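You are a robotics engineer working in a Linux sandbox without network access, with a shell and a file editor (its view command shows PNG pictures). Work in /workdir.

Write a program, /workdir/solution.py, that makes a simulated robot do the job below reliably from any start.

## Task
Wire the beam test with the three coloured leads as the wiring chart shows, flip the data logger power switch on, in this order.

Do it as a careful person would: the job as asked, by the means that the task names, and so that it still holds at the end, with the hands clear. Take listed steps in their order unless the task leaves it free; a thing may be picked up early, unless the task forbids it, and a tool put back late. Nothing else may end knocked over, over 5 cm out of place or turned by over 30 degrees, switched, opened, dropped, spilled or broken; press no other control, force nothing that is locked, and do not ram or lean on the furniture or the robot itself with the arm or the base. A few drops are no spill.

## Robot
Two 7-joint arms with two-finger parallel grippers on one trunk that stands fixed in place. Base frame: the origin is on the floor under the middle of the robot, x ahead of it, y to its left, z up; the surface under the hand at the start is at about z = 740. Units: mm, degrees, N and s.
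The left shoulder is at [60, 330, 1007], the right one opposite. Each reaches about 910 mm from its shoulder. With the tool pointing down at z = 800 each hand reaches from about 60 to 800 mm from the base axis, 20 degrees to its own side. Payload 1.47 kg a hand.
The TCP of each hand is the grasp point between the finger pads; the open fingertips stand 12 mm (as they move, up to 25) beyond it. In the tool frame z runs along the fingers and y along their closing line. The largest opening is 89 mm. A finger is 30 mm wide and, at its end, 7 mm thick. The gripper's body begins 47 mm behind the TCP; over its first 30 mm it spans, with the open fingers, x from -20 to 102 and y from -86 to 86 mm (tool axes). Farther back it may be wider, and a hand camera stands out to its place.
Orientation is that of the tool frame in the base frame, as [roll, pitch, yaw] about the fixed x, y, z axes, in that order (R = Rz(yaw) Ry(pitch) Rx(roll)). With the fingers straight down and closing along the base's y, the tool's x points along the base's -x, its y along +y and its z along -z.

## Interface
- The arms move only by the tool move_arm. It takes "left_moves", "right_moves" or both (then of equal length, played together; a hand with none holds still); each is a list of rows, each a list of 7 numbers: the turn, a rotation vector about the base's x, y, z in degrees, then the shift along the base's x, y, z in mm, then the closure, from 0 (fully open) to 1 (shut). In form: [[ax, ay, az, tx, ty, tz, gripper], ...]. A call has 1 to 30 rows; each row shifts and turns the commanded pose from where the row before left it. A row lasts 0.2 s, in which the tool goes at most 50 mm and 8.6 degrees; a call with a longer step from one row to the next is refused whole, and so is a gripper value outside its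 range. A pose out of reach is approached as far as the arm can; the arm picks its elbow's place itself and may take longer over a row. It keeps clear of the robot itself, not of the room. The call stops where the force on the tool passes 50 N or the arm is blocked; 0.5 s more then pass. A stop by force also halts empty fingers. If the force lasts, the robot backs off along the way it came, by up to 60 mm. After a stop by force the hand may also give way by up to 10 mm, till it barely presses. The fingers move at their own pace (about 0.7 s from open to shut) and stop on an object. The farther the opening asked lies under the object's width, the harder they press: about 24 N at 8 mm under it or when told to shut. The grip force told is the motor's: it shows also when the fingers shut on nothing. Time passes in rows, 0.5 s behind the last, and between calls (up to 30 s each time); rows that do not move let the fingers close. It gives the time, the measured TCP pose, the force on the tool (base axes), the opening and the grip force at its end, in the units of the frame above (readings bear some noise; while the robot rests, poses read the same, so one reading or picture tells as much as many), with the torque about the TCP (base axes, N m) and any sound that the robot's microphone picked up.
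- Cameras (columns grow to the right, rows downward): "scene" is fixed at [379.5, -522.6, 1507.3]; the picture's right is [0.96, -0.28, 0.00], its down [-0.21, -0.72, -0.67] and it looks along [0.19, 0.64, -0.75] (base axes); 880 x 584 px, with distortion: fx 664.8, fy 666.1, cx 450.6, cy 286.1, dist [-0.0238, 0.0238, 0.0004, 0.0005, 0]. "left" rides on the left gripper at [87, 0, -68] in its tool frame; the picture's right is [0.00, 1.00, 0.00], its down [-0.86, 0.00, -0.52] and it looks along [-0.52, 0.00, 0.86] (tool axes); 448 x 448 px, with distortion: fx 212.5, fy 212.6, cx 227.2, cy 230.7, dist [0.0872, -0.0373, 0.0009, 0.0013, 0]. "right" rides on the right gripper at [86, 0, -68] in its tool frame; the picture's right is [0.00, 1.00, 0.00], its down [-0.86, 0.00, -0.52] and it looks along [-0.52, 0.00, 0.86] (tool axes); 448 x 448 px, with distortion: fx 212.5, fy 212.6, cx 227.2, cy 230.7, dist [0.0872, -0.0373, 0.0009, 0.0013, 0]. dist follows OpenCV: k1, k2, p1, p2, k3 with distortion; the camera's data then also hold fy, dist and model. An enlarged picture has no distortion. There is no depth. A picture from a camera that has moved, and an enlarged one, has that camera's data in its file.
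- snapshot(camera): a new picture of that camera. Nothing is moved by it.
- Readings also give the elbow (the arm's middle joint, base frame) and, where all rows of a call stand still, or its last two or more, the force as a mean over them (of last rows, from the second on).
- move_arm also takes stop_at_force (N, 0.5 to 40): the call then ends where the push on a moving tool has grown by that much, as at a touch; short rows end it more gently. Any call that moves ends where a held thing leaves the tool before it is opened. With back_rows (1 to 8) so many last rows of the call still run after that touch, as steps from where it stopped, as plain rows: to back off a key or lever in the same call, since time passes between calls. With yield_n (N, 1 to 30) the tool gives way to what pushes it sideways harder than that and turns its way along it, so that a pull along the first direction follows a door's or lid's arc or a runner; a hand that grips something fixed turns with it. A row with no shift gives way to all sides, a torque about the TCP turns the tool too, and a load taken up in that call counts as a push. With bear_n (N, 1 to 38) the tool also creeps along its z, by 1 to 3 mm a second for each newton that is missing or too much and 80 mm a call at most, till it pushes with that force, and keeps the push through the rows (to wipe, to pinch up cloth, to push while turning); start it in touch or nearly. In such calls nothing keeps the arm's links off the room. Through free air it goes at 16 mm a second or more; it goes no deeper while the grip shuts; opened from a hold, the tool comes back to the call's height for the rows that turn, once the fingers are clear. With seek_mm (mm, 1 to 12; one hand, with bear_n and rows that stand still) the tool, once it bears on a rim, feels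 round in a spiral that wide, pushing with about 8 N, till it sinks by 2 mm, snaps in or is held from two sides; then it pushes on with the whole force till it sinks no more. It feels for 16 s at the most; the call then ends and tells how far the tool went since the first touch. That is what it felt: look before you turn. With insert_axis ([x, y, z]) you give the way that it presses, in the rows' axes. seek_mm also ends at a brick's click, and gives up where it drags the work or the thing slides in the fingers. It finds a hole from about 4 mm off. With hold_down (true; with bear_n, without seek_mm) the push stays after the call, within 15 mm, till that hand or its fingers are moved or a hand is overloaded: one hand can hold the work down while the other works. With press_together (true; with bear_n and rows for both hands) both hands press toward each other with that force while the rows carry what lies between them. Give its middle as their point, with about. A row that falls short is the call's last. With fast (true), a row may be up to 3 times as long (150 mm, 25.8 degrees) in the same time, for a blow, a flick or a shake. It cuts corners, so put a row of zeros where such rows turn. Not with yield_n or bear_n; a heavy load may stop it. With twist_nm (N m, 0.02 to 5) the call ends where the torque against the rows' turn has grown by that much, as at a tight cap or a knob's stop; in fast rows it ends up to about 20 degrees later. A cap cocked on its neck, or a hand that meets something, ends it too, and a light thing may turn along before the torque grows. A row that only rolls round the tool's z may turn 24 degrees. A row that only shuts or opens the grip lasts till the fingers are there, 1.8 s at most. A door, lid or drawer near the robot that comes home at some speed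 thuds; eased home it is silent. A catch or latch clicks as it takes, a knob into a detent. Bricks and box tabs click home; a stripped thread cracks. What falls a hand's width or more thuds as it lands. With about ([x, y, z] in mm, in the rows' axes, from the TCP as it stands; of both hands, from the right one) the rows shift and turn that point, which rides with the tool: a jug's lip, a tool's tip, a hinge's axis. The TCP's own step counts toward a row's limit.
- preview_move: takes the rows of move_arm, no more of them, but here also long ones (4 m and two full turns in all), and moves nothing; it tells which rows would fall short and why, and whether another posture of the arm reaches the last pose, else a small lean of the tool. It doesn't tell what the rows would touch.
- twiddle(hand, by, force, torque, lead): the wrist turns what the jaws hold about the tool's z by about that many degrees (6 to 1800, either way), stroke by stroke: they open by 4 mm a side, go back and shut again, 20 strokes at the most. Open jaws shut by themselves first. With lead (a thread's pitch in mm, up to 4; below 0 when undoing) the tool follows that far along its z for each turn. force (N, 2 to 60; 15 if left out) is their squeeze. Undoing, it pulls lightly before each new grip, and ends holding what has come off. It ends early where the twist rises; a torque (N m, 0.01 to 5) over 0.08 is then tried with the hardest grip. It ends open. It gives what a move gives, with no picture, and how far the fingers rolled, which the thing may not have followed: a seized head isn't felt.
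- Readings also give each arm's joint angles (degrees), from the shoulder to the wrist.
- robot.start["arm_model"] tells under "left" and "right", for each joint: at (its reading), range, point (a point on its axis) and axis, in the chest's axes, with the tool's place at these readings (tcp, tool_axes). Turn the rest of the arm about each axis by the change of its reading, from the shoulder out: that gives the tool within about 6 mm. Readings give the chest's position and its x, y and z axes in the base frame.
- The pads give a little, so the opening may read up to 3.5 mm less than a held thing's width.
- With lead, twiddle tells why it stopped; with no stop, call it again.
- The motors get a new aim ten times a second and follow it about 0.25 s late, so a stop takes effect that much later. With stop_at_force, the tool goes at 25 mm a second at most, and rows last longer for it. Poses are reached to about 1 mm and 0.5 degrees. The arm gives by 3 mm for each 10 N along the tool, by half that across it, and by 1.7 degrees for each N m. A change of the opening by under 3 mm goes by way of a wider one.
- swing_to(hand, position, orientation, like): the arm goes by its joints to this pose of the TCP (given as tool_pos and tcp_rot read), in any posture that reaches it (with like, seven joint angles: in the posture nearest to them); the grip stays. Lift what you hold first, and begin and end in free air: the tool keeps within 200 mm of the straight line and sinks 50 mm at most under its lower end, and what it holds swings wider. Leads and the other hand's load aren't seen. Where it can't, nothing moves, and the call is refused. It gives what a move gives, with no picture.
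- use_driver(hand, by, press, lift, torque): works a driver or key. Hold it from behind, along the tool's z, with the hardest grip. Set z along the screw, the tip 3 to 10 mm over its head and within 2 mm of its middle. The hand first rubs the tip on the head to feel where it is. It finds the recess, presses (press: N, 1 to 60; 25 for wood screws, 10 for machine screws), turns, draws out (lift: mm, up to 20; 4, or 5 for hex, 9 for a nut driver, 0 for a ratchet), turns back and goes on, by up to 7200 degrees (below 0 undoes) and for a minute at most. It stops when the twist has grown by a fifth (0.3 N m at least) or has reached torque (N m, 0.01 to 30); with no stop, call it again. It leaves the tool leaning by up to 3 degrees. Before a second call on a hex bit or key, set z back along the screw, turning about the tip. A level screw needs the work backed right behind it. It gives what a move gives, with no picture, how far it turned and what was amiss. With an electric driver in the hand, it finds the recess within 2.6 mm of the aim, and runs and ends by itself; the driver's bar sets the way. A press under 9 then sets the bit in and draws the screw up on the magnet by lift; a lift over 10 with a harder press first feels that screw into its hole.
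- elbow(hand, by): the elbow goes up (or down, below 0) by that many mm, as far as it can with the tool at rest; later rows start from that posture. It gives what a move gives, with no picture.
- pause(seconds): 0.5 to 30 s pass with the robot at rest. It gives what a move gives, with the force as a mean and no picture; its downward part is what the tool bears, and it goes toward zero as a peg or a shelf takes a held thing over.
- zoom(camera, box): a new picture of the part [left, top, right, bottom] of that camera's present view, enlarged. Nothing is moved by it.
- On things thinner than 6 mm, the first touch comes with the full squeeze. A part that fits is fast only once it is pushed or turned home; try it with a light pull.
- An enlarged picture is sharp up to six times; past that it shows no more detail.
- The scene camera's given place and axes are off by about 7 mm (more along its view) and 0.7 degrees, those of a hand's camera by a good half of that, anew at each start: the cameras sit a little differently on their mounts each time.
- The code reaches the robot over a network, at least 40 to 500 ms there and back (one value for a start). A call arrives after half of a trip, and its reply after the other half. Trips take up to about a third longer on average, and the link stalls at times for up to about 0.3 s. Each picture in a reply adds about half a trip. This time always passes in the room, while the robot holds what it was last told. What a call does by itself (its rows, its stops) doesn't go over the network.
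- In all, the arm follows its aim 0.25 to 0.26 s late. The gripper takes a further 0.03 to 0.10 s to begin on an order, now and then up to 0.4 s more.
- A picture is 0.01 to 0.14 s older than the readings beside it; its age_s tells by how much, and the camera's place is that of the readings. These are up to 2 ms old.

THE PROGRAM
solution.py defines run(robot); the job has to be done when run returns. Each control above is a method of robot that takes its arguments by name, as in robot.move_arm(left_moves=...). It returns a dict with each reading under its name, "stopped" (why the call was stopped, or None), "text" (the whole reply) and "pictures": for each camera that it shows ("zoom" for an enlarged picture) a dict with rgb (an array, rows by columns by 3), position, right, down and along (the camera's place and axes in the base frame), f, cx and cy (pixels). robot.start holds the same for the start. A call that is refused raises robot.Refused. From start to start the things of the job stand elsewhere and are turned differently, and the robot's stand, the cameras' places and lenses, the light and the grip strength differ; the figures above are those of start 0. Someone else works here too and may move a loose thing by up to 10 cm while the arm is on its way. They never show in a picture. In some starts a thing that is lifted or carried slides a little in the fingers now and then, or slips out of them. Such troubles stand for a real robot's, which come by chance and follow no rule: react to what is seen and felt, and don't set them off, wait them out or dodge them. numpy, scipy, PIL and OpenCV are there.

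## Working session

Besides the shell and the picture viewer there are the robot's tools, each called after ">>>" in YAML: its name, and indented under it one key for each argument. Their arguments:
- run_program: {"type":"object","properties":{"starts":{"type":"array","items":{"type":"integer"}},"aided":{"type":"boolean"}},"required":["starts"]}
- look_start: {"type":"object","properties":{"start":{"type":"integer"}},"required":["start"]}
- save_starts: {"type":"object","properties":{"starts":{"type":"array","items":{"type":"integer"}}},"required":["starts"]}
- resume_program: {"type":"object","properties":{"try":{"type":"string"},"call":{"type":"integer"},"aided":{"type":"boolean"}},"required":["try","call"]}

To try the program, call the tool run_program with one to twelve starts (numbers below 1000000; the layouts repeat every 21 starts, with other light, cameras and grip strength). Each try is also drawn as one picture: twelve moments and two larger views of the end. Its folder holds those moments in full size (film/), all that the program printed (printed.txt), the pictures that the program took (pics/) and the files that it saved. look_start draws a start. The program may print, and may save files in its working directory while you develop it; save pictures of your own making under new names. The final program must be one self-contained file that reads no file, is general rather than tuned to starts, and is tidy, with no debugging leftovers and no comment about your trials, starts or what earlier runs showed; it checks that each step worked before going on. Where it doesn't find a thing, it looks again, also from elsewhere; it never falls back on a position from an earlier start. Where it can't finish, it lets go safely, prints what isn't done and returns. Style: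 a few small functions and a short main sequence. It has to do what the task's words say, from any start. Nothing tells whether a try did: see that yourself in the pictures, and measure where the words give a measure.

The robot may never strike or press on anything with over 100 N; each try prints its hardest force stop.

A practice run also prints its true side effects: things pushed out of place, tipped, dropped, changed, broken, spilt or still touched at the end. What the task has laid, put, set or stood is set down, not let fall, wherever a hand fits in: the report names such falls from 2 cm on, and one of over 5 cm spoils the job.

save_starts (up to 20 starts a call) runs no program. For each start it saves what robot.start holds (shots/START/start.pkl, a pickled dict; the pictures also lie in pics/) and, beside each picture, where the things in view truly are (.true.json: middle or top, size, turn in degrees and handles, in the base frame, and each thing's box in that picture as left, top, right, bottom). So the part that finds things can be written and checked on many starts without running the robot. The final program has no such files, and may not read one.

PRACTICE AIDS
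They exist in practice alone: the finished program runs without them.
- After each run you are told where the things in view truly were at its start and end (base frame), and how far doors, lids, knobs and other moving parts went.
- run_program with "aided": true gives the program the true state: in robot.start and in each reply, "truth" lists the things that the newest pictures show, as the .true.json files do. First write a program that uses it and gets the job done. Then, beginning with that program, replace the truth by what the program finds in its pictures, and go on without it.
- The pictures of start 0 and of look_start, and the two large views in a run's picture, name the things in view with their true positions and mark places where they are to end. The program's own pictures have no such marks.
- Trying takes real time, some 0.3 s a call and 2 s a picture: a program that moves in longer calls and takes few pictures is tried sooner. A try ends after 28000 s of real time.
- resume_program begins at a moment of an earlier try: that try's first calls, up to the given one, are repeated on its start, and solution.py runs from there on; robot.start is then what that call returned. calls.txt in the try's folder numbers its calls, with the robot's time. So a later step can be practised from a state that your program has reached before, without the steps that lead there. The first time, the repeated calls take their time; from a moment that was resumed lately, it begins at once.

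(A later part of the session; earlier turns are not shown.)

```bash
cd /workdir; ls; ls dev; wc -l dev/*.py; cat dev/main.py
```

```text
dev
pics
runs
shots
solution.py
start0
aid.py
base.py
common.py
dbg.py
ed.py
kin.py
main.py
mont.py
t1.py
t2.py
t3.py
t4.py
t5.py
t6.py
vis0.py
   13 dev/aid.py
   39 dev/base.py
   24 dev/common.py
   35 dev/dbg.py
    9 dev/ed.py
   27 dev/kin.py
  543 dev/main.py
   13 dev/mont.py
   10 dev/t1.py
   20 dev/t2.py
   13 dev/t3.py
    7 dev/t4.py
   19 dev/t5.py
   25 dev/t6.py
   58 dev/vis0.py
  855 total
"""Wire the beam test as its chart shows, then switch the data logger on."""
from itertools import combinations

import cv2
import numpy as np
from scipy.ndimage import gaussian_filter1d, map_coordinates
from scipy.optimize import least_squares
from scipy.spatial.transform import Rotation

SOCKETS = {"FORCE": 260, "TIP": 180, "IN": 66, "OUT": -6, "CH 1": -105, "CH 2": -155, "CH 3": -205}
RING_RADIUS = 10.4
DECK, LYING, BOX_TOP = -43.0, -35.5, 45.0
SWITCH = np.array([0.0, -266.0, -12.0])
TIP, SHOULDER, GRIP_BACK = 44.5, 14.5, 4.0
PADS = np.array([0.0, 0.0, 21.5])
TILT = 10
OPEN, AJAR, SHUT = 0.0, 0.65, 1.0
POSTURE = [-55, 35, 65, 130, -60, 45, -130]
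UP = np.array([0.0, 0.0, 1.0])
TINTS = {"red": (1, -1, 0), "blue": (-1, 0, 1), "yellow": (0, 1, -1)}
PLUG_PARTS = {"collar": (16, ((-24.3, 3.0), (-14.5, 4.5))),
              "body": (8, ((-14.5, 5.0), (-13.5, 7.6), (14.5, 7.6))),
              "pin": (16, ((14.5, 3.0), (42.7, 3.0), (44.5, 1.6)))}


class Trouble(Exception):
    """A step did not work."""


def unit(v):
    return v / np.linalg.norm(v, axis=-1, keepdims=True)


def direction(yaw, pitch=0.0):
    yaw, pitch = np.broadcast_arrays(np.radians(yaw), np.radians(pitch))
    return np.stack([np.cos(yaw) * np.cos(pitch), np.sin(yaw) * np.cos(pitch), np.sin(pitch)], -1)


def wrap(angle):
    return (angle + 180) % 360 - 180


def tool_axes(yaw, tilt=TILT, roll=0.0):
    turn = Rotation.from_euler("ZXY", [yaw, roll, -tilt], degrees=True)
    return turn.as_matrix() @ np.diag([-1.0, 1.0, -1.0])


class View:
    def __init__(self, picture, mount):
        self.rgb = np.ascontiguousarray(picture["rgb"], np.uint8)
        f = picture["f"]
        self.lens = np.array([[f, 0, picture["cx"]], [0, picture.get("fy", f), picture["cy"]], [0, 0, 1.0]])
        self.dist = np.array(picture.get("dist", np.zeros(5)), float)
        self.given_place = np.array(picture["position"], float)
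        self.given_axes = np.array([picture[k] for k in ("right", "down", "along")], float).T
        self.correct(mount)

    def correct(self, mount):
        self.place = self.given_place + self.given_axes @ mount[:3]
        self.axes = self.given_axes @ Rotation.from_rotvec(mount[3:], degrees=True).as_matrix()
        return self

    def rays(self, pixels):
        flat = cv2.undistortPoints(np.array(pixels, float).reshape(-1, 1, 2), self.lens, self.dist)[:, 0]
        return unit(np.c_[flat, np.ones(len(flat))] @ self.axes.T)

    def pixels(self, points):
        local = (points - self.place) @ self.axes
        depth = np.maximum(local[..., 2], 1e-3)
        x, y = np.clip(local[..., 0] / depth, -1.2, 1.2), np.clip(local[..., 1] / depth, -1.2, 1.2)
        k1, k2, p1, p2, k3 = self.dist
        r2 = x * x + y * y
        gain = 1 + r2 * (k1 + r2 * (k2 + r2 * k3))
        u = x * gain + 2 * p1 * x * y + p2 * (r2 + 2 * x * x)
        v = y * gain + 2 * p2 * x * y + p1 * (r2 + 2 * y * y)
        return np.stack([u, v], -1) * self.lens.diagonal()[:2] + self.lens[:2, 2]

    def sample(self, pixels):
        u, v = np.moveaxis(pixels.astype(np.float32), -1, 0)
        return cv2.remap(self.rgb.astype(np.float32), u.copy(), v.copy(), cv2.INTER_LINEAR)


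class Hand:
    def __init__(self, robot, side):
        self.robot, self.side = robot, side
        self.outward = 1 if side == "left" else -1
        self.closure = OPEN
        self.mount = np.zeros(6)
        self.read(robot.start)
        self.rest_view = View(robot.start["pictures"][side], self.mount)
        self.rest_pose = self.place, self.axes

    def read(self, reply):
        self.reply = reply
        self.axes = Rotation.from_euler("xyz", reply[self.side + "_tcp_rot"], degrees=True).as_matrix()
        self.place = reply[self.side + "_tool_pos"] + self.axes @ PADS
        self.force = np.array(reply[self.side + "_ft_force"])
        self.width = reply[self.side + "_gripper_width"]

    def play(self, steps, **options):
        rows = [[*map(float, step), self.closure] for step in steps]
        self.read(self.robot.move_arm(**{self.side + "_moves": rows}, **options))
        if "out of reach" in self.reply["text"]:
            raise Trouble(f"the {self.side} hand cannot reach its aim")
        if self.reply["stopped"] and not options:
            raise Trouble(self.reply["stopped"])

    def steps(self, poses, stride, swing=8.0):
        place, axes, steps = self.place, self.axes, []
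        for goal, goal_axes in poses:
            turn = Rotation.from_matrix(goal_axes @ axes.T).as_rotvec(degrees=True)
            shift = (goal - goal_axes @ PADS) - (place - axes @ PADS)
            count = int(max(np.linalg.norm(shift) / stride, np.linalg.norm(turn) / swing)) + 1
            steps += [np.r_[turn, shift] / count] * count
            place, axes = goal, goal_axes
        return steps

    def go(self, *poses, stride=30):
        steps = self.steps(poses, stride) + [np.zeros(6)]
        for first in range(0, len(steps), 30):
            self.play(steps[first:first + 30])

    def reaches(self, *poses):
        rows = [[*map(float, step), self.closure] for step in self.steps(poses, 100, 25)]
        text = self.robot.preview_move(**{self.side + "_moves": rows})["text"]
        return "fall short" not in text

    def shift(self, by, stride=5):
        count = int(np.linalg.norm(by) / stride) + 1
        self.play([np.r_[0, 0, 0, by / count]] * count + [np.zeros(6)] * 3)

    def feel(self, by, force, stride=2):
        count = min(int(np.linalg.norm(by) / stride) + 1, 30)
        self.play([np.r_[0, 0, 0, by / count]] * count, stop_at_force=force)
        return bool(self.reply["stopped"])

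    def grip(self, closure):
        self.closure = closure
        self.play([np.zeros(6)] * 2)

    def park(self):
        self.closure = OPEN
        self.go((np.array([470.0, 300 * self.outward, 940]), tool_axes(0)))

    def spread_elbow(self):
        turn = Rotation.from_matrix(tool_axes(0)).as_euler("xyz", degrees=True).tolist()
        self.read(self.robot.swing_to(hand=self.side, position=[470, 300 * self.outward, 980], orientation=turn, like=POSTURE))

    def look(self):
        return View(self.robot.snapshot(camera=self.side)["pictures"][self.side], self.mount)

    def zoom(self, point, radius):
        place, axes = self.rest_pose
        view = self.rest_view.correct(self.mount)
        point = place + axes @ self.axes.T @ (point - self.place)
        size = view.rgb.shape[0]
        half = np.clip(view.lens[0, 0] * radius / np.linalg.norm(point - view.place), size / 12, size / 2 - 1)
        middle = np.clip(view.pixels(point), half, size - half)
        box = [int(v) for v in (*(middle - half), *(middle + half))]
        return View(self.robot.zoom(camera=self.side, box=box)["pictures"]["zoom"], self.mount)


class Board:
    def __init__(self, pose):
        self.set(pose)

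    def set(self, pose):
        self.pose = np.array(pose, float)
        self.yaw = self.pose[3]
        self.axes = Rotation.from_euler("z", self.yaw, degrees=True).as_matrix()
        self.inward, self.leftward = self.axes.T[:2]
        self.sockets = np.array([self.at(0, y, 0) for y in SOCKETS.values()])

    def at(self, x, y, z):
        return self.pose[:3] + np.stack(np.broadcast_arrays(x, y, z), -1) @ self.axes.T

    def local(self, point):
        return (point - self.pose[:3]) @ self.axes


def outline_ellipse(view, outline, facing):
    rays = view.rays(outline) @ facing
    flat = (1000 * rays[:, 1:] / np.maximum(rays[:, :1], 0.05)).astype(np.float32)
    middle, size, _ = cv2.fitEllipse(flat)
    filled = cv2.contourArea(flat) / (np.pi / 4 * size[0] * size[1] + 1e-9)
    return np.array(middle) / 1000, np.ptp(flat[:, 1]) / 2000, abs(filled - 1) < 0.02 and min(size) > 0.6 * max(size)


def find_rings(view, yaw=0.0):
    facing = Rotation.from_euler("z", yaw, degrees=True).as_matrix()
    grey = cv2.resize(cv2.cvtColor(view.rgb, cv2.COLOR_RGB2GRAY), None, fx=3, fy=3, interpolation=cv2.INTER_CUBIC)
    found = []
    for level in range(40, 245, 10):
        outlines, tree = cv2.findContours((grey > level).astype(np.uint8), cv2.RETR_CCOMP, cv2.CHAIN_APPROX_NONE)
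        for index, outline in enumerate(outlines):
            hole = tree[0, index, 2]
            if hole < 0 or not 50 < len(outline) < 900 or len(outlines[hole]) < 10:
                continue
            if cv2.contourArea(outline) < 0.95 * cv2.contourArea(cv2.convexHull(outline)):
                continue
            middle, radius, is_round = outline_ellipse(view, (outline - 1) / 3, facing)
            hole_middle, hole_radius, _ = outline_ellipse(view, (outlines[hole] - 1) / 3, facing)
            if is_round and 0.2 * radius < hole_radius < 0.5 * radius and np.linalg.norm(middle - hole_middle) < 0.08 * radius:
                found.append([*middle, radius])
    found, rings = np.array(found), []
    while len(found):
        same = np.linalg.norm(found[:, :2] - found[0, :2], axis=1) < found[0, 2]
        y, z, radius = np.median(found[same], axis=0)
        if same.sum() > 1:
            rings.append(view.place + facing @ [1, y, z] * RING_RADIUS / radius)
        found = found[~same]
    return np.array(rings).reshape(-1, 3)


def match_rings(view, rings, board, within):
    sights = board.sockets - view.place
    ranges = np.linalg.norm(rings - view.place, axis=1)
    miss = np.linalg.norm(np.cross(unit(rings - view.place)[:, None], sights), axis=2)
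    ring, socket = np.nonzero((miss < within) & (abs(ranges[:, None] / np.linalg.norm(sights, axis=1) - 1) < 0.15))
    return socket, view.pixels(rings[ring])


def recognise_board(view):
    rings = find_rings(view)
    rings = rings[np.argsort(-rings[:, 1])]
    best, most = None, 3
    for a, b in combinations(rings - view.place, 2):
        b = b * a[2] / b[2]
        yaw = np.degrees(np.arctan2(b[0] - a[0], a[1] - b[1]))
        for left, right in combinations(SOCKETS.values(), 2):
            scale = (left - right) / np.linalg.norm(a - b)
            if abs(scale - 1) < 0.15:
                board = Board([*(view.place + scale * a - left * unit(a - b)), yaw])
                count = len(match_rings(view, rings, board, 3)[0])
                if count > most:
                    best, most = board, count
    return best


def adjust(board, sightings, mount, mount_spread):
    start = np.r_[board.pose, mount]
    spread = np.r_[20, 20, 20 if mount_spread > 0.1 else 0.5, 5, np.repeat([4, 0.4], 3) * mount_spread]

    def misses(change):
        x = start + change * spread
        sockets = Board(x[:4]).sockets
        seen = [(view.correct(x[4:]).pixels(sockets[which]) - pixels).ravel() for view, which, pixels in sightings]
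        return np.r_[np.concatenate(seen) / 0.2, change]

    fit = least_squares(misses, np.zeros(10), loss="soft_l1")
    x = start + fit.x * spread
    print("ADJUST", x.round(2), [len(s[1]) for s in sightings], "rms %.2f" % (0.2 * fit.fun[:-10].std()))
    board.set(x[:4])
    return x[4:]


def plug_points(pose, local):
    """Points given in the plug's own frame, for a pose (x, y, z, yaw, pitch) of its body's middle."""
    return pose[:3] + Rotation.from_euler("ZY", [pose[3], -pose[4]], degrees=True).apply(local)


def plug_outline(view, pose):
    """The visible outline of each part of a plug: points in its frame and outward normals in the picture."""
    hulls, outline = [], {}
    from_behind = (pose[:3] - view.place) @ direction(*pose[3:]) > 0
    for part, (sides, profile) in list(PLUG_PARTS.items())[::1 if from_behind else -1]:
        angles = (np.arange(sides) + 0.5) * 2 * np.pi / sides
        corners = np.array([(x, r * np.cos(a), r * np.sin(a)) for x, r in profile for a in angles])
        flat = view.pixels(plug_points(pose, corners)).astype(np.float32)
        hull = cv2.convexHull(flat, returnPoints=False)[:, 0]
        loop = np.r_[hull, hull[0]]
        edges = np.diff(flat[loop], axis=0)
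        way = np.r_[0, np.cumsum(np.linalg.norm(edges, axis=1))]
        stops = np.arange(0, way[-1], 0.8 * view.lens[0, 0] / np.linalg.norm(pose[:3] - view.place))
        points = np.array([np.interp(stops, way, c) for c in corners[loop].T]).T
        normals = unit(edges[np.searchsorted(way, stops, "right") - 1] @ [[0, -1], [1, 0]])
        shown = [all(cv2.pointPolygonTest(h, tuple(p), True) < -2 for h in hulls)
                 for p in view.pixels(plug_points(pose, points))]
        outline[part] = points[shown], normals[shown]
        hulls.append(flat[hull])
    return outline


def edge_evidence(view, colour, part, lines):
    """How much each spot on the lines across a part's outline looks like that outline."""
    slope = gaussian_filter1d(np.log(view.sample(lines) + 15), 2, axis=1, order=1)
    if part == "body":
        edge = -slope @ TINTS[colour]
    elif part == "collar":
        edge = slope[..., np.argmax(TINTS[colour])]
    else:
        edge = np.linalg.norm(slope - 0.7 * slope.mean(axis=2, keepdims=True), axis=2)
    edge = np.maximum(edge, 0)
    return edge / (edge + 0.04)


def fit_plug(view, colour, guess, spread):
    """The plug pose near the guess that best explains the picture's edges, and how well (0 to 1).

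    The spread is the guess's uncertainty: along, across, up (mm), yaw and pitch (degrees).
    """
    random = np.random.default_rng(0)
    basis = np.diag(spread).astype(float)
    basis[:3, :3] = Rotation.from_euler("z", guess[3], degrees=True).apply(basis[:3, :3])
    tenth = 0.1 * view.lens[0, 0] / np.linalg.norm(guess[:3] - view.place)
    offsets = np.arange(-150, 151)
    change = np.zeros(5)
    for scatter, blurs in ((1.0, (10, 8, 6, 4)), (0.4, (5, 4, 3, 2)), (0.2, (2, 1, 1, 1, 1))):
        pose = guess + change @ basis
        evidence, rates = [], []
        for part, (points, normals) in plug_outline(view, pose).items():
            if len(points):
                flat = view.pixels(plug_points(pose, points))
                lines = flat[:, None] + tenth * offsets[:, None] * normals[:, None]
                evidence.append(edge_evidence(view, colour, part, lines))
                moved = np.array([view.pixels(plug_points(pose + 0.01 * b, points)) for b in basis])
                rates.append(((moved - flat) * normals).sum(axis=2) / (0.01 * tenth))
        evidence, rates = np.vstack(evidence), np.hstack(rates)
        trials = scatter * random.normal(size=(4000, 5))
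        for blur in blurs:
            spots = np.clip(np.rint(trials @ rates).astype(int) - offsets[0], 0, len(offsets) - 1)
            match = gaussian_filter1d(evidence, blur, axis=1)[np.arange(len(evidence)), spots].mean(axis=1)
            order = np.argsort(0.002 * ((change + trials) ** 2).sum(axis=1) - match)
            best, quality = trials[order[:60]], match[order[0]]
            trials = np.vstack([best, best.repeat(25, axis=0)
                                + random.multivariate_normal(np.zeros(5), 0.5 * np.cov(best.T), 1500)])
        change += best[0]
    return guess + change @ basis, quality


def facing(tint, dark, middle):
    """The yaw of the plug at a spot of the top view: its black collar and its lead are behind it."""
    yaws = np.arange(-180, 180, 5)

    def mean(layer, along, across):
        along, across = (grid.ravel()[:, None, None] for grid in np.meshgrid(along, across))
        spots = middle + (along * direction(yaws) + across * direction(yaws + 90))[..., :2]
        return map_coordinates(layer, spots.T, order=1).mean(axis=1)

    body = mean(tint, range(-14, 15, 2), range(-6, 7, 2)) - mean(tint, range(-12, 13, 2), (-14, -11, 11, 14))
    collar = mean(dark, range(-24, -16), range(-3, 4)) - mean(dark, range(-40, -30), range(-2, 3))
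    lead = mean(tint, range(-38, -28), range(-5, 6)) - mean(tint, range(28, 38), range(-5, 6))
    return yaws[np.argmax(2 * body + collar + lead)]


def lying_plugs(view, board, colour):
    """Rough poses of the plugs of one colour that lie before the panel."""
    x, y = np.mgrid[-300:-3, -430:430]
    top = view.sample(view.pixels(board.at(x, y, LYING)))
    wood = np.median(top[(abs(x + 110) < 75) & (abs(y) < 320) & (top.max(axis=2) > 40)], axis=0)
    r, g, b = np.moveaxis(np.log((top + 15) / (wood + 15)), -1, 0)
    tint = {"red": 0.5 * (r - g - 0.15), "blue": 0.4 * (b - r - 0.55), "yellow": np.minimum(g - b, 3 * g - 2 * r - b)}
    dark = np.clip(-np.maximum(np.maximum(r, g), b), 0, 1.5)
    tint = np.maximum(tint[colour], 0) * np.clip(3 - 3 * dark, 0, 1)
    thick = cv2.morphologyEx(tint, cv2.MORPH_OPEN, cv2.getStructuringElement(cv2.MORPH_ELLIPSE, (11, 11)))
    count, labels = cv2.connectedComponents((thick > max(0.12, 0.55 * thick.max())).astype(np.uint8))
    plugs = []
    for label in range(1, count):
        blob = labels == label
        if 180 < blob.sum() < 1300 and x[blob].mean() < -16:
            yaw = board.yaw + facing(tint / thick.max(), dark, np.argwhere(blob).mean(axis=0))
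            plugs.append(np.r_[board.at(x[blob].mean(), y[blob].mean(), LYING), yaw, thick[blob].max()])
    return plugs


def find_board(hands):
    for x, y, z, tilt in ((500, 150, 900, 40), (450, 120, 950, 35), (520, 280, 900, 40)):
        for hand in hands:
            hand.go((np.array([x, y * hand.outward, z]), tool_axes(-10 * hand.outward, tilt)))
            board = recognise_board(hand.look())
            if board:
                return board
            hand.park()
    raise Trouble("the board's sockets were not found")


def calibrate(hand, board):
    sightings = []
    for x, y, z, yaw, tilt, roll in ((-130, 130, 90, 0, 45, 0), (-90, 190, 45, -15, 15, 0), (-100, 130, 60, 10, 25, 22),
                                     (-100, 130, 60, 10, 25, -22), (-100, 70, 45, 45, 20, 0), (-65, 130, 40, 0, 10, 0)):
        side = hand.outward
        hand.go((board.at(x, y * side, z), tool_axes(board.yaw + yaw * side, tilt, roll * side)))
        view = hand.look()
        sightings.append((view, *match_rings(view, find_rings(view, board.yaw), board, 20)))
    hand.mount = adjust(board, sightings, hand.mount, 1)


def track_board(hand, board, view):
    which, pixels = match_rings(view, find_rings(view, board.yaw), board, 15)
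    if len(which) > 1:
        adjust(board, [(view, which, pixels)], hand.mount, 0.001)


def chart_rings(grey, radius):
    """Middles and strengths of the thin bright rings of about this radius in a picture."""
    def moved(angle, factor):
        shift = factor * radius * np.array([np.cos(angle), 0.9 * np.sin(angle)])
        return cv2.warpAffine(grey, np.c_[np.eye(2), -shift], grey.shape[::-1])

    ridges = [moved(a, 1) - (moved(a, 0.55) + moved(a, 1.45)) / 2 for a in np.radians(range(-30, 211, 30))]
    strength = (np.min(ridges, axis=0) + np.mean(ridges, axis=0)) / 2
    peaks = np.argwhere((strength == cv2.dilate(strength, np.ones((15, 15)))) & (strength > 2))
    peaks = peaks[np.argsort(-strength[tuple(peaks.T)])[:14]]
    return peaks[:, ::-1].astype(float), strength[tuple(peaks.T)]


def chart_sockets(view):
    """The row of socket symbols on the chart, from left to right, or None."""
    grey = cv2.GaussianBlur(view.rgb.min(axis=2).astype(np.float32), (0, 0), 0.6)
    best, clearest = None, 0
    for radius in 4.5 * 1.08 ** np.arange(13):
        rings, strength = chart_rings(grey, radius)
        for a, b in combinations(rings, 2):
            along = unit(b - a)
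            row = np.flatnonzero(abs((rings - a) @ [along[1], -along[0]]) < 2.5)[:len(SOCKETS)]
            if len(row) == len(SOCKETS) and strength[row].min() > max(clearest, 0.3 * strength.max()):
                best, clearest = rings[row], strength[row].min()
    return None if best is None else best[np.argsort(-view.rays(best)[:, 1])]


def chart_wiring(view):
    """For each lead the two sockets in which its line ends on the chart, or None."""
    rings = chart_sockets(view)
    if rings is None:
        return None
    around = view.sample(rings[:, None] + np.arange(-60, 0)[:, None] * [0.2, 1]).reshape(-1, 3)
    paper = np.median(around[around.min(axis=1) >= np.percentile(around.min(axis=1), 70)], axis=0)
    r, g, b = (view.sample(rings[:, None] + np.arange(-3, 1)[:, None] * [0, 1]).mean(axis=1) / paper).T
    tints = np.array([r - g, b - r, g - b, np.full(len(rings), 0.17)])
    ends = {colour: [name for name, k in zip(SOCKETS, tints.argmax(axis=0)) if k == index]
            for index, colour in enumerate(TINTS)}
    return ends if all(len(names) == 2 for names in ends.values()) else None


def read_chart(hands, board):
    for y, height, radius in ((25, 140, 240), (60, 170, 290), (-30, 150, 290)):
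        for hand in hands:
            hand.go((board.at(-100, y, height), tool_axes(board.yaw, 45)))
            wiring = chart_wiring(hand.zoom(board.at(190, y, 130), radius))
            hand.park()
            if wiring:
                return wiring
    raise Trouble("the wiring chart could not be read")


def survey(hand, board, y):
    hand.closure = OPEN
    hand.go((board.at(-150, y, 110), tool_axes(board.yaw, 20)))
    view = hand.look()
    track_board(hand, board, view)
    return view


def grasp_pose(plug, yaw, height=0):
    return plug[:3] - GRIP_BACK * direction(plug[3]) + height * UP, tool_axes(yaw)


def pick(hand, board, colour, plug):
    for slant in (0, 8, 16, 24):
        if hand.reaches(grasp_pose(plug, plug[3] + (slant - 4) * hand.outward, 60), grasp_pose(plug, plug[3] + (slant - 4) * hand.outward)):
            break
    slant *= hand.outward
    hand.closure = AJAR
    hand.go(grasp_pose(plug, plug[3] + slant, 90), grasp_pose(plug, plug[3] + slant, 55))
    plug = fit_lying(hand.zoom(plug[:3], 50), colour, plug)
    hand.go(grasp_pose(plug, plug[3] + slant, 18), stride=15)
    hand.feel(grasp_pose(plug, plug[3] + slant, -5)[0] - hand.place, 3)
    print("TOUCH", board.local(hand.place).round(1))
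    hand.shift(1.5 * UP)
    hand.grip(SHUT)
    if not 11 < hand.width < 18:
        raise Trouble("missed")


def steady(hand, board, y):
    spot = board.at(25, 75 if hand.side == "left" else -10 if y > 170 else min(-110, y - 200), BOX_TOP)
    axes = tool_axes(board.yaw - 15 * hand.outward, 25)
    hand.closure = SHUT
    hand.go((spot + 70 * UP - 30 * board.inward, axes), (spot + 18 * UP, axes))
    hand.feel(-25 * UP, 4, 3)
    print("TOP", board.local(hand.place).round(1))
    wanted = 25 * UP + 7 * board.inward
    for _ in range(2):
        hand.shift((hand.force - wanted) * [0.3, 0.3, 0.6])


def plug_in(hand, helper, board, colour, y):
    plug = find_plug(survey(hand, board, np.clip(y, -190, 200)), board, colour, y)
    pick(hand, board, colour, plug)
    axes = tool_axes(board.yaw)
    here = board.local(hand.place)
    hand.go((hand.place + 36 * UP, hand.axes), (board.at(-100, (here[1] + y) / 2, 1), tool_axes(board.yaw + wrap(plug[3] - board.yaw) / 2)), (board.at(-100, y, 1), axes), stride=15)
    held = fit_held(hand.zoom(hand.place + 10 * board.inward, 34), colour, np.r_[hand.place + GRIP_BACK * board.inward, board.yaw, 0])
    hand.go((board.at(-58, y, 0), axes), stride=15)
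    tip = held[:3] + TIP * direction(*held[3:]) - hand.place
    hand.shift(board.at(-4, y, 0) - tip - hand.place)
    hand.feel(board.at(14, y, 0) - tip - hand.place, 6, 2)
    print("DEPTH", board.local(hand.place + tip).round(1))
    steady(helper, board, y)
    hand.feel(board.inward * (36 - board.local(hand.place + tip)[0]), 25, 2)
    if "snap" not in hand.reply["text"]:
        hand.feel(board.inward * 4, 10, 1)
    print("DEPTH", board.local(hand.place + tip).round(1))
    hand.shift(board.inward * (hand.force @ board.inward) * 0.35)
    hand.grip(0.72)
    helper.go((helper.place + 60 * UP, helper.axes))
    helper.park()
    hand.go((hand.place + 50 * UP - 10 * board.inward, hand.axes), stride=15)
    hand.zoom(board.at(-SHOULDER, y, 0), 40)
    hand.go((hand.place + 50 * UP - 40 * board.inward, hand.axes))


def switch_on(hand, board):
    survey(hand, board, -200)
    axes = tool_axes(board.yaw)
    hand.closure = SHUT
    start = board.at(*(SWITCH + [-27, 34, -5]))
    hand.go((start + 70 * UP, axes))
    hand.zoom(board.at(*SWITCH), 60)
    hand.go((start, axes), stride=10)
    hand.feel(-30 * board.leftward, 8, 1.5)
    print("SW", board.local(hand.place).round(1))
    hand.go((hand.place - 22 * board.inward + 3 * board.leftward, axes), (start + 70 * UP - 22 * board.inward, axes), stride=10)
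    hand.zoom(board.at(*SWITCH), 60)


def run(robot):
    left, right = hands = Hand(robot, "left"), Hand(robot, "right")
    for hand in hands:
        hand.spread_elbow()
    board = find_board(hands)
    calibrate(left, board)
    left.park()
    calibrate(right, board)
    print(read_chart(hands[::-1], board))
    for colour, socket in (("red", "IN"), ("red", "TIP"), ("blue", "OUT"), ("blue", "CH 2"), ("yellow", "FORCE"), ("yellow", "CH 1")):
        print("=====", colour, socket)
        hand, helper = hands if SOCKETS[socket] > -50 else hands[::-1]
        if helper.place[0] > 500:
            helper.park()
        plug_in(hand, helper, board, colour, SOCKETS[socket])
    switch_on(right, board)
    right.park()
```

```bash
cd /workdir/dev; cat dbg.py aid.py ed.py common.py t5.py t6.py mont.py
```

```text
# ---------------------------------------------------------------- development wrapper
import pickle as _pickle, sys as _sys
_LOG = []; np.set_printoptions(suppress=True, linewidth=200, precision=2)
_TRUTH = [None]
class _Spy:
    def __init__(s, robot): s._r = robot; s.start = robot.start; s.Refused = robot.Refused; s.n = 0
    def __getattr__(s, name):
        def call(**kw):
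            r = getattr(s._r, name)(**kw); s.n += 1
            f = _sys._getframe(1); names = []; hand = f.f_locals.get('self')
            while f and f.f_code.co_name != 'run': names.append(f.f_code.co_name); f = f.f_back
            tag = '<'.join([n for n in names if n != 'play'][:3])
            if name in ('snapshot', 'zoom'):
                _TRUTH[0] = r.get('truth')
                p = dict(list(r['pictures'].values())[0]); p['rgb'] = cv2.imencode('.png', p['rgb'])[1]
                _LOG.append(dict(n=s.n, tag=tag, pic=p, truth=r.get('truth'), side=hand.side, mount=hand.mount.copy(), place=hand.place, axes=hand.axes, board=_B[0].pose.copy() if _B else None))
                print(s.n, name, tag, [(t['name'][0], *map(int, t['centre']), int(t['yaw']) + 90, t['tilt'] - 90) for t in r.get('truth') or [] if 'plug' in t['name'] or 'test board' in t['name']])
            elif 'time_s' in r:
                k = hand.side + '_'
                extra = [l[:150] for l in r['text'].split('\n') if not l.startswith(('left_', 'right_', 'chest', 'time_s', 'left joints', 'right joints'))]
                print(s.n, r['time_s'], hand.side[0].upper(), tag, r[k + 'tool_pos'], round(wrap(r[k + 'tcp_rot'][2] - 180)), 'F', r[k + 'ft_force'], 'w', r[k + 'gripper_width'], 'q', [round(v) for v in r[k + 'joint angles']], *[e.replace('the force on the tool changed by as much as was asked', 'TOUCH').split('; the commanded')[0] for e in extra])
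            return r
        return call
_B = []
_find_board = find_board
def find_board(*a):
    b = _find_board(*a); _B[:] = _B or [b]; return b
_run = run
def run(robot):
    try: _run(_Spy(robot))
    finally:
        _pickle.dump(_LOG, open('log.pkl', 'wb'))
        print(' ' * 2600 + '.')

def _plugs(colour):
    out = []
    for t in _TRUTH[0]:
        if t['name'] == colour + ' plug':
            yaw, pitch = wrap(t['yaw'] + 90), t['tilt'] - 90
            out.append(np.r_[t['centre'] - 10.5 * direction(yaw, pitch), yaw, pitch])
    return out
def find_plug(view, board, colour, y):
    return min([p for p in _plugs(colour) if p[2] < 780], key=lambda p: abs(board.local(p[:3])[1] - y))
def fit_lying(view, colour, guess):
    return min(_plugs(colour) or [guess], key=lambda p: np.linalg.norm(p[:3] - guess[:3]))
fit_held = fit_lying
import re
def sub(name,new,path='/workdir/dev/main.py'):
    """replace top-level def/class `name` by new text"""
    s=open(path).read()
    m=re.search(r'^(def|class) %s\b.*?(?=^def |^class |\Z)'%name,s,re.S|re.M); assert m,name
    s=s[:m.start()]+(new.strip('\n')+'\n\n\n' if new.strip() else '')+s[m.end():]
    open(path,'w').write(s.rstrip('\n')+'\n')
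def rep(a,b,path='/workdir/dev/main.py'):
    s=open(path).read(); assert s.count(a)==1,(s.count(a),a); open(path,'w').write(s.replace(a,b))
import pickle,json,glob,cv2,numpy as np,sys,time
import main as M
from mont import mont
np.set_printoptions(precision=1,suppress=True,linewidth=200)
def load(run):
    L=pickle.load(open(glob.glob(f'/workdir/runs/{run}*/log.pkl')[0],'rb'))
    for l in L:
        l['pic']['rgb']=cv2.imdecode(l['pic']['rgb'],1); l['view']=M.View(l['pic'],l['mount']); l['run']=run
        l['B']=M.Board(l['board']) if l['board'] is not None else None
    return L
def plugs(truth):
    out=[]
    for t in truth or []:
        if 'plug' in t['name']:
            yaw,pitch=M.wrap(t['yaw']+90),t['tilt']-90
            out.append((t['name'].split()[0],np.r_[t['centre']-10.5*M.direction(yaw,pitch),yaw,pitch]))
    return out
def shots():
    for s in sorted(int(d.split('/')[-1]) for d in glob.glob('/workdir/shots/*')):
        d=pickle.load(open(f'/workdir/shots/{s}/start.pkl','rb'))
        T={c:json.load(open(f'/workdir/shots/{s}/pics/000_{c}.true.json'))['things'] for c in ('left','right','scene')}
        p=[t['pivot'] for c in T for t in T[c] if 'pivot' in t][0]
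        for c in ('left','right'):
            yield dict(run=s,side=c,view=M.View(d['pictures'][c],np.zeros(6)),B=M.Board([p[0],p[1]+266,794.5,0]),truth=T[c])
from common import *
L=list(shots()) if 'shots' in sys.argv else []
for r in sys.argv[1:]:
    if r!='shots': L+=[l for l in load(r) if l['tag'].startswith('look<survey')]
good={c:[] for c in M.TINTS}; t=time.time()
for l in L:
    P=plugs(l['truth'])
    for c in M.TINTS:
        F=M.lying_plugs(l['view'],l['B'],c); T=[p for k,p in P if k==c and p[2]<780]
        for f in F:
            d=[np.linalg.norm(f[:2]-p[:2]) for p in T]
            if not d or min(d)>15: print('false',l['run'],l.get('n'),l['side'],c,l['B'].local(f[:3]),f[3],f[4].round(2)); continue
            p=T[np.argmin(d)]; good[c].append([min(d),abs(M.wrap(f[3]-p[3])),f[4]])
            if abs(M.wrap(f[3]-p[3]))>20: print('yaw',l['run'],l.get('n'),l['side'],c,f,p)
        for p in T:
            if not any(np.linalg.norm(f[:2]-p[:2])<15 for f in F) and (abs(l['view'].pixels(p[:3])-224)<150).all(): print('missed',l['run'],l.get('n'),l['side'],c,l['B'].local(p[:3]),l['view'].pixels(p[:3]))
np.set_printoptions(precision=2)
for c in good: print(c,len(good[c]),np.percentile(good[c],[0,5,50,95,100],axis=0).T)
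print((time.time()-t)/len(L)/3)
from common import *
rng=np.random.default_rng(1); ims=[]; names=[]; E={}
for r in sys.argv[1:]:
  for l in load(r):
    if not l['tag'].startswith('zoom') or 'chart' in l['tag'] or 'switch' in l['tag']: continue
    if not plugs(l['truth']): continue
    c,p=min(plugs(l['truth']),key=lambda q:np.linalg.norm(q[1][:3]-l['place'])); v=l['view']
    d=np.linalg.norm(p[:3]-l['place'])
    if d>90: continue
    kind='held' if d<20 else 'lying' if p[2]<780 else 'in'
    spread={'held':[3,1,2,2,5],'lying':[5,4,1,10,1],'in':[5,1,.3,1,1]}[kind]
    out=[]
    for k in range(3):
        e=rng.normal(size=5)*spread*0.7; e[:3]=M.Rotation.from_euler('z',p[3],degrees=True).apply(e[:3])
        f,q=M.fit_plug(v,c,p+e,spread); out.append(np.r_[f-p,M.plug_points(f,[44.5,0,0])-M.plug_points(p,[44.5,0,0]),q*100])
    out=np.array(out); E.setdefault(kind,[]).extend(out)
    bad=abs(out[:,5:8]).max()>2.2 or out[:,8].min()<45
    if bad or len(sys.argv)<3:
        print(r,l['n'],kind,c,out.mean(0),np.ptp(out,axis=0)[5:8])
        im=cv2.resize(v.rgb[...,::-1],None,fx=2,fy=2)
        for pts,n in M.plug_outline(v,f).values():
            for u in v.pixels(M.plug_points(f,pts)): cv2.circle(im,tuple(int(round(2*a+.5)) for a in u),2,(0,255,0),-1)
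        ims.append(im[::-1,::-1]); names.append(f"{r} {l['n']}")
for k in E: print(k,len(E[k]),'mean',np.mean(E[k],0),'sd',np.std(E[k],0),'minq',np.min(E[k],0)[-1].round())
if ims: mont(ims[:18],6,'/tmp/m.png',names,300)
import sys,cv2,numpy as np,os
def mont(ims,cols,out,names=None,size=448):
    t=[]
    for i,im in enumerate(ims):
        h,w=im.shape[:2]; s=size/max(h,w)
        c=np.zeros((size,size,3),np.uint8); r=cv2.resize(im,(int(w*s),int(h*s)),interpolation=cv2.INTER_AREA if s<1 else cv2.INTER_CUBIC); c[:r.shape[0],:r.shape[1]]=r
        if names: cv2.putText(c,str(names[i]),(4,14),0,0.45,(0,255,0),1)
        t.append(c)
    while len(t)%cols: t.append(np.zeros_like(t[0]))
    cv2.imwrite(out,np.vstack([np.hstack(t[i:i+cols]) for i in range(0,len(t),cols)]))
if __name__=='__main__':
    fs=sys.argv[3:]
    mont([cv2.imread(f)[::-1,::-1] if cv2.imread(f).shape[1]<=448 else cv2.imread(f) for f in fs],int(sys.argv[1]),'/tmp/m.png',[os.path.basename(f) for f in fs],int(sys.argv[2]))
```

```bash
cd /workdir; cat dev/main.py dev/dbg.py dev/aid.py > solution.py; python -c "import solution"
```

```text
(no output)
```

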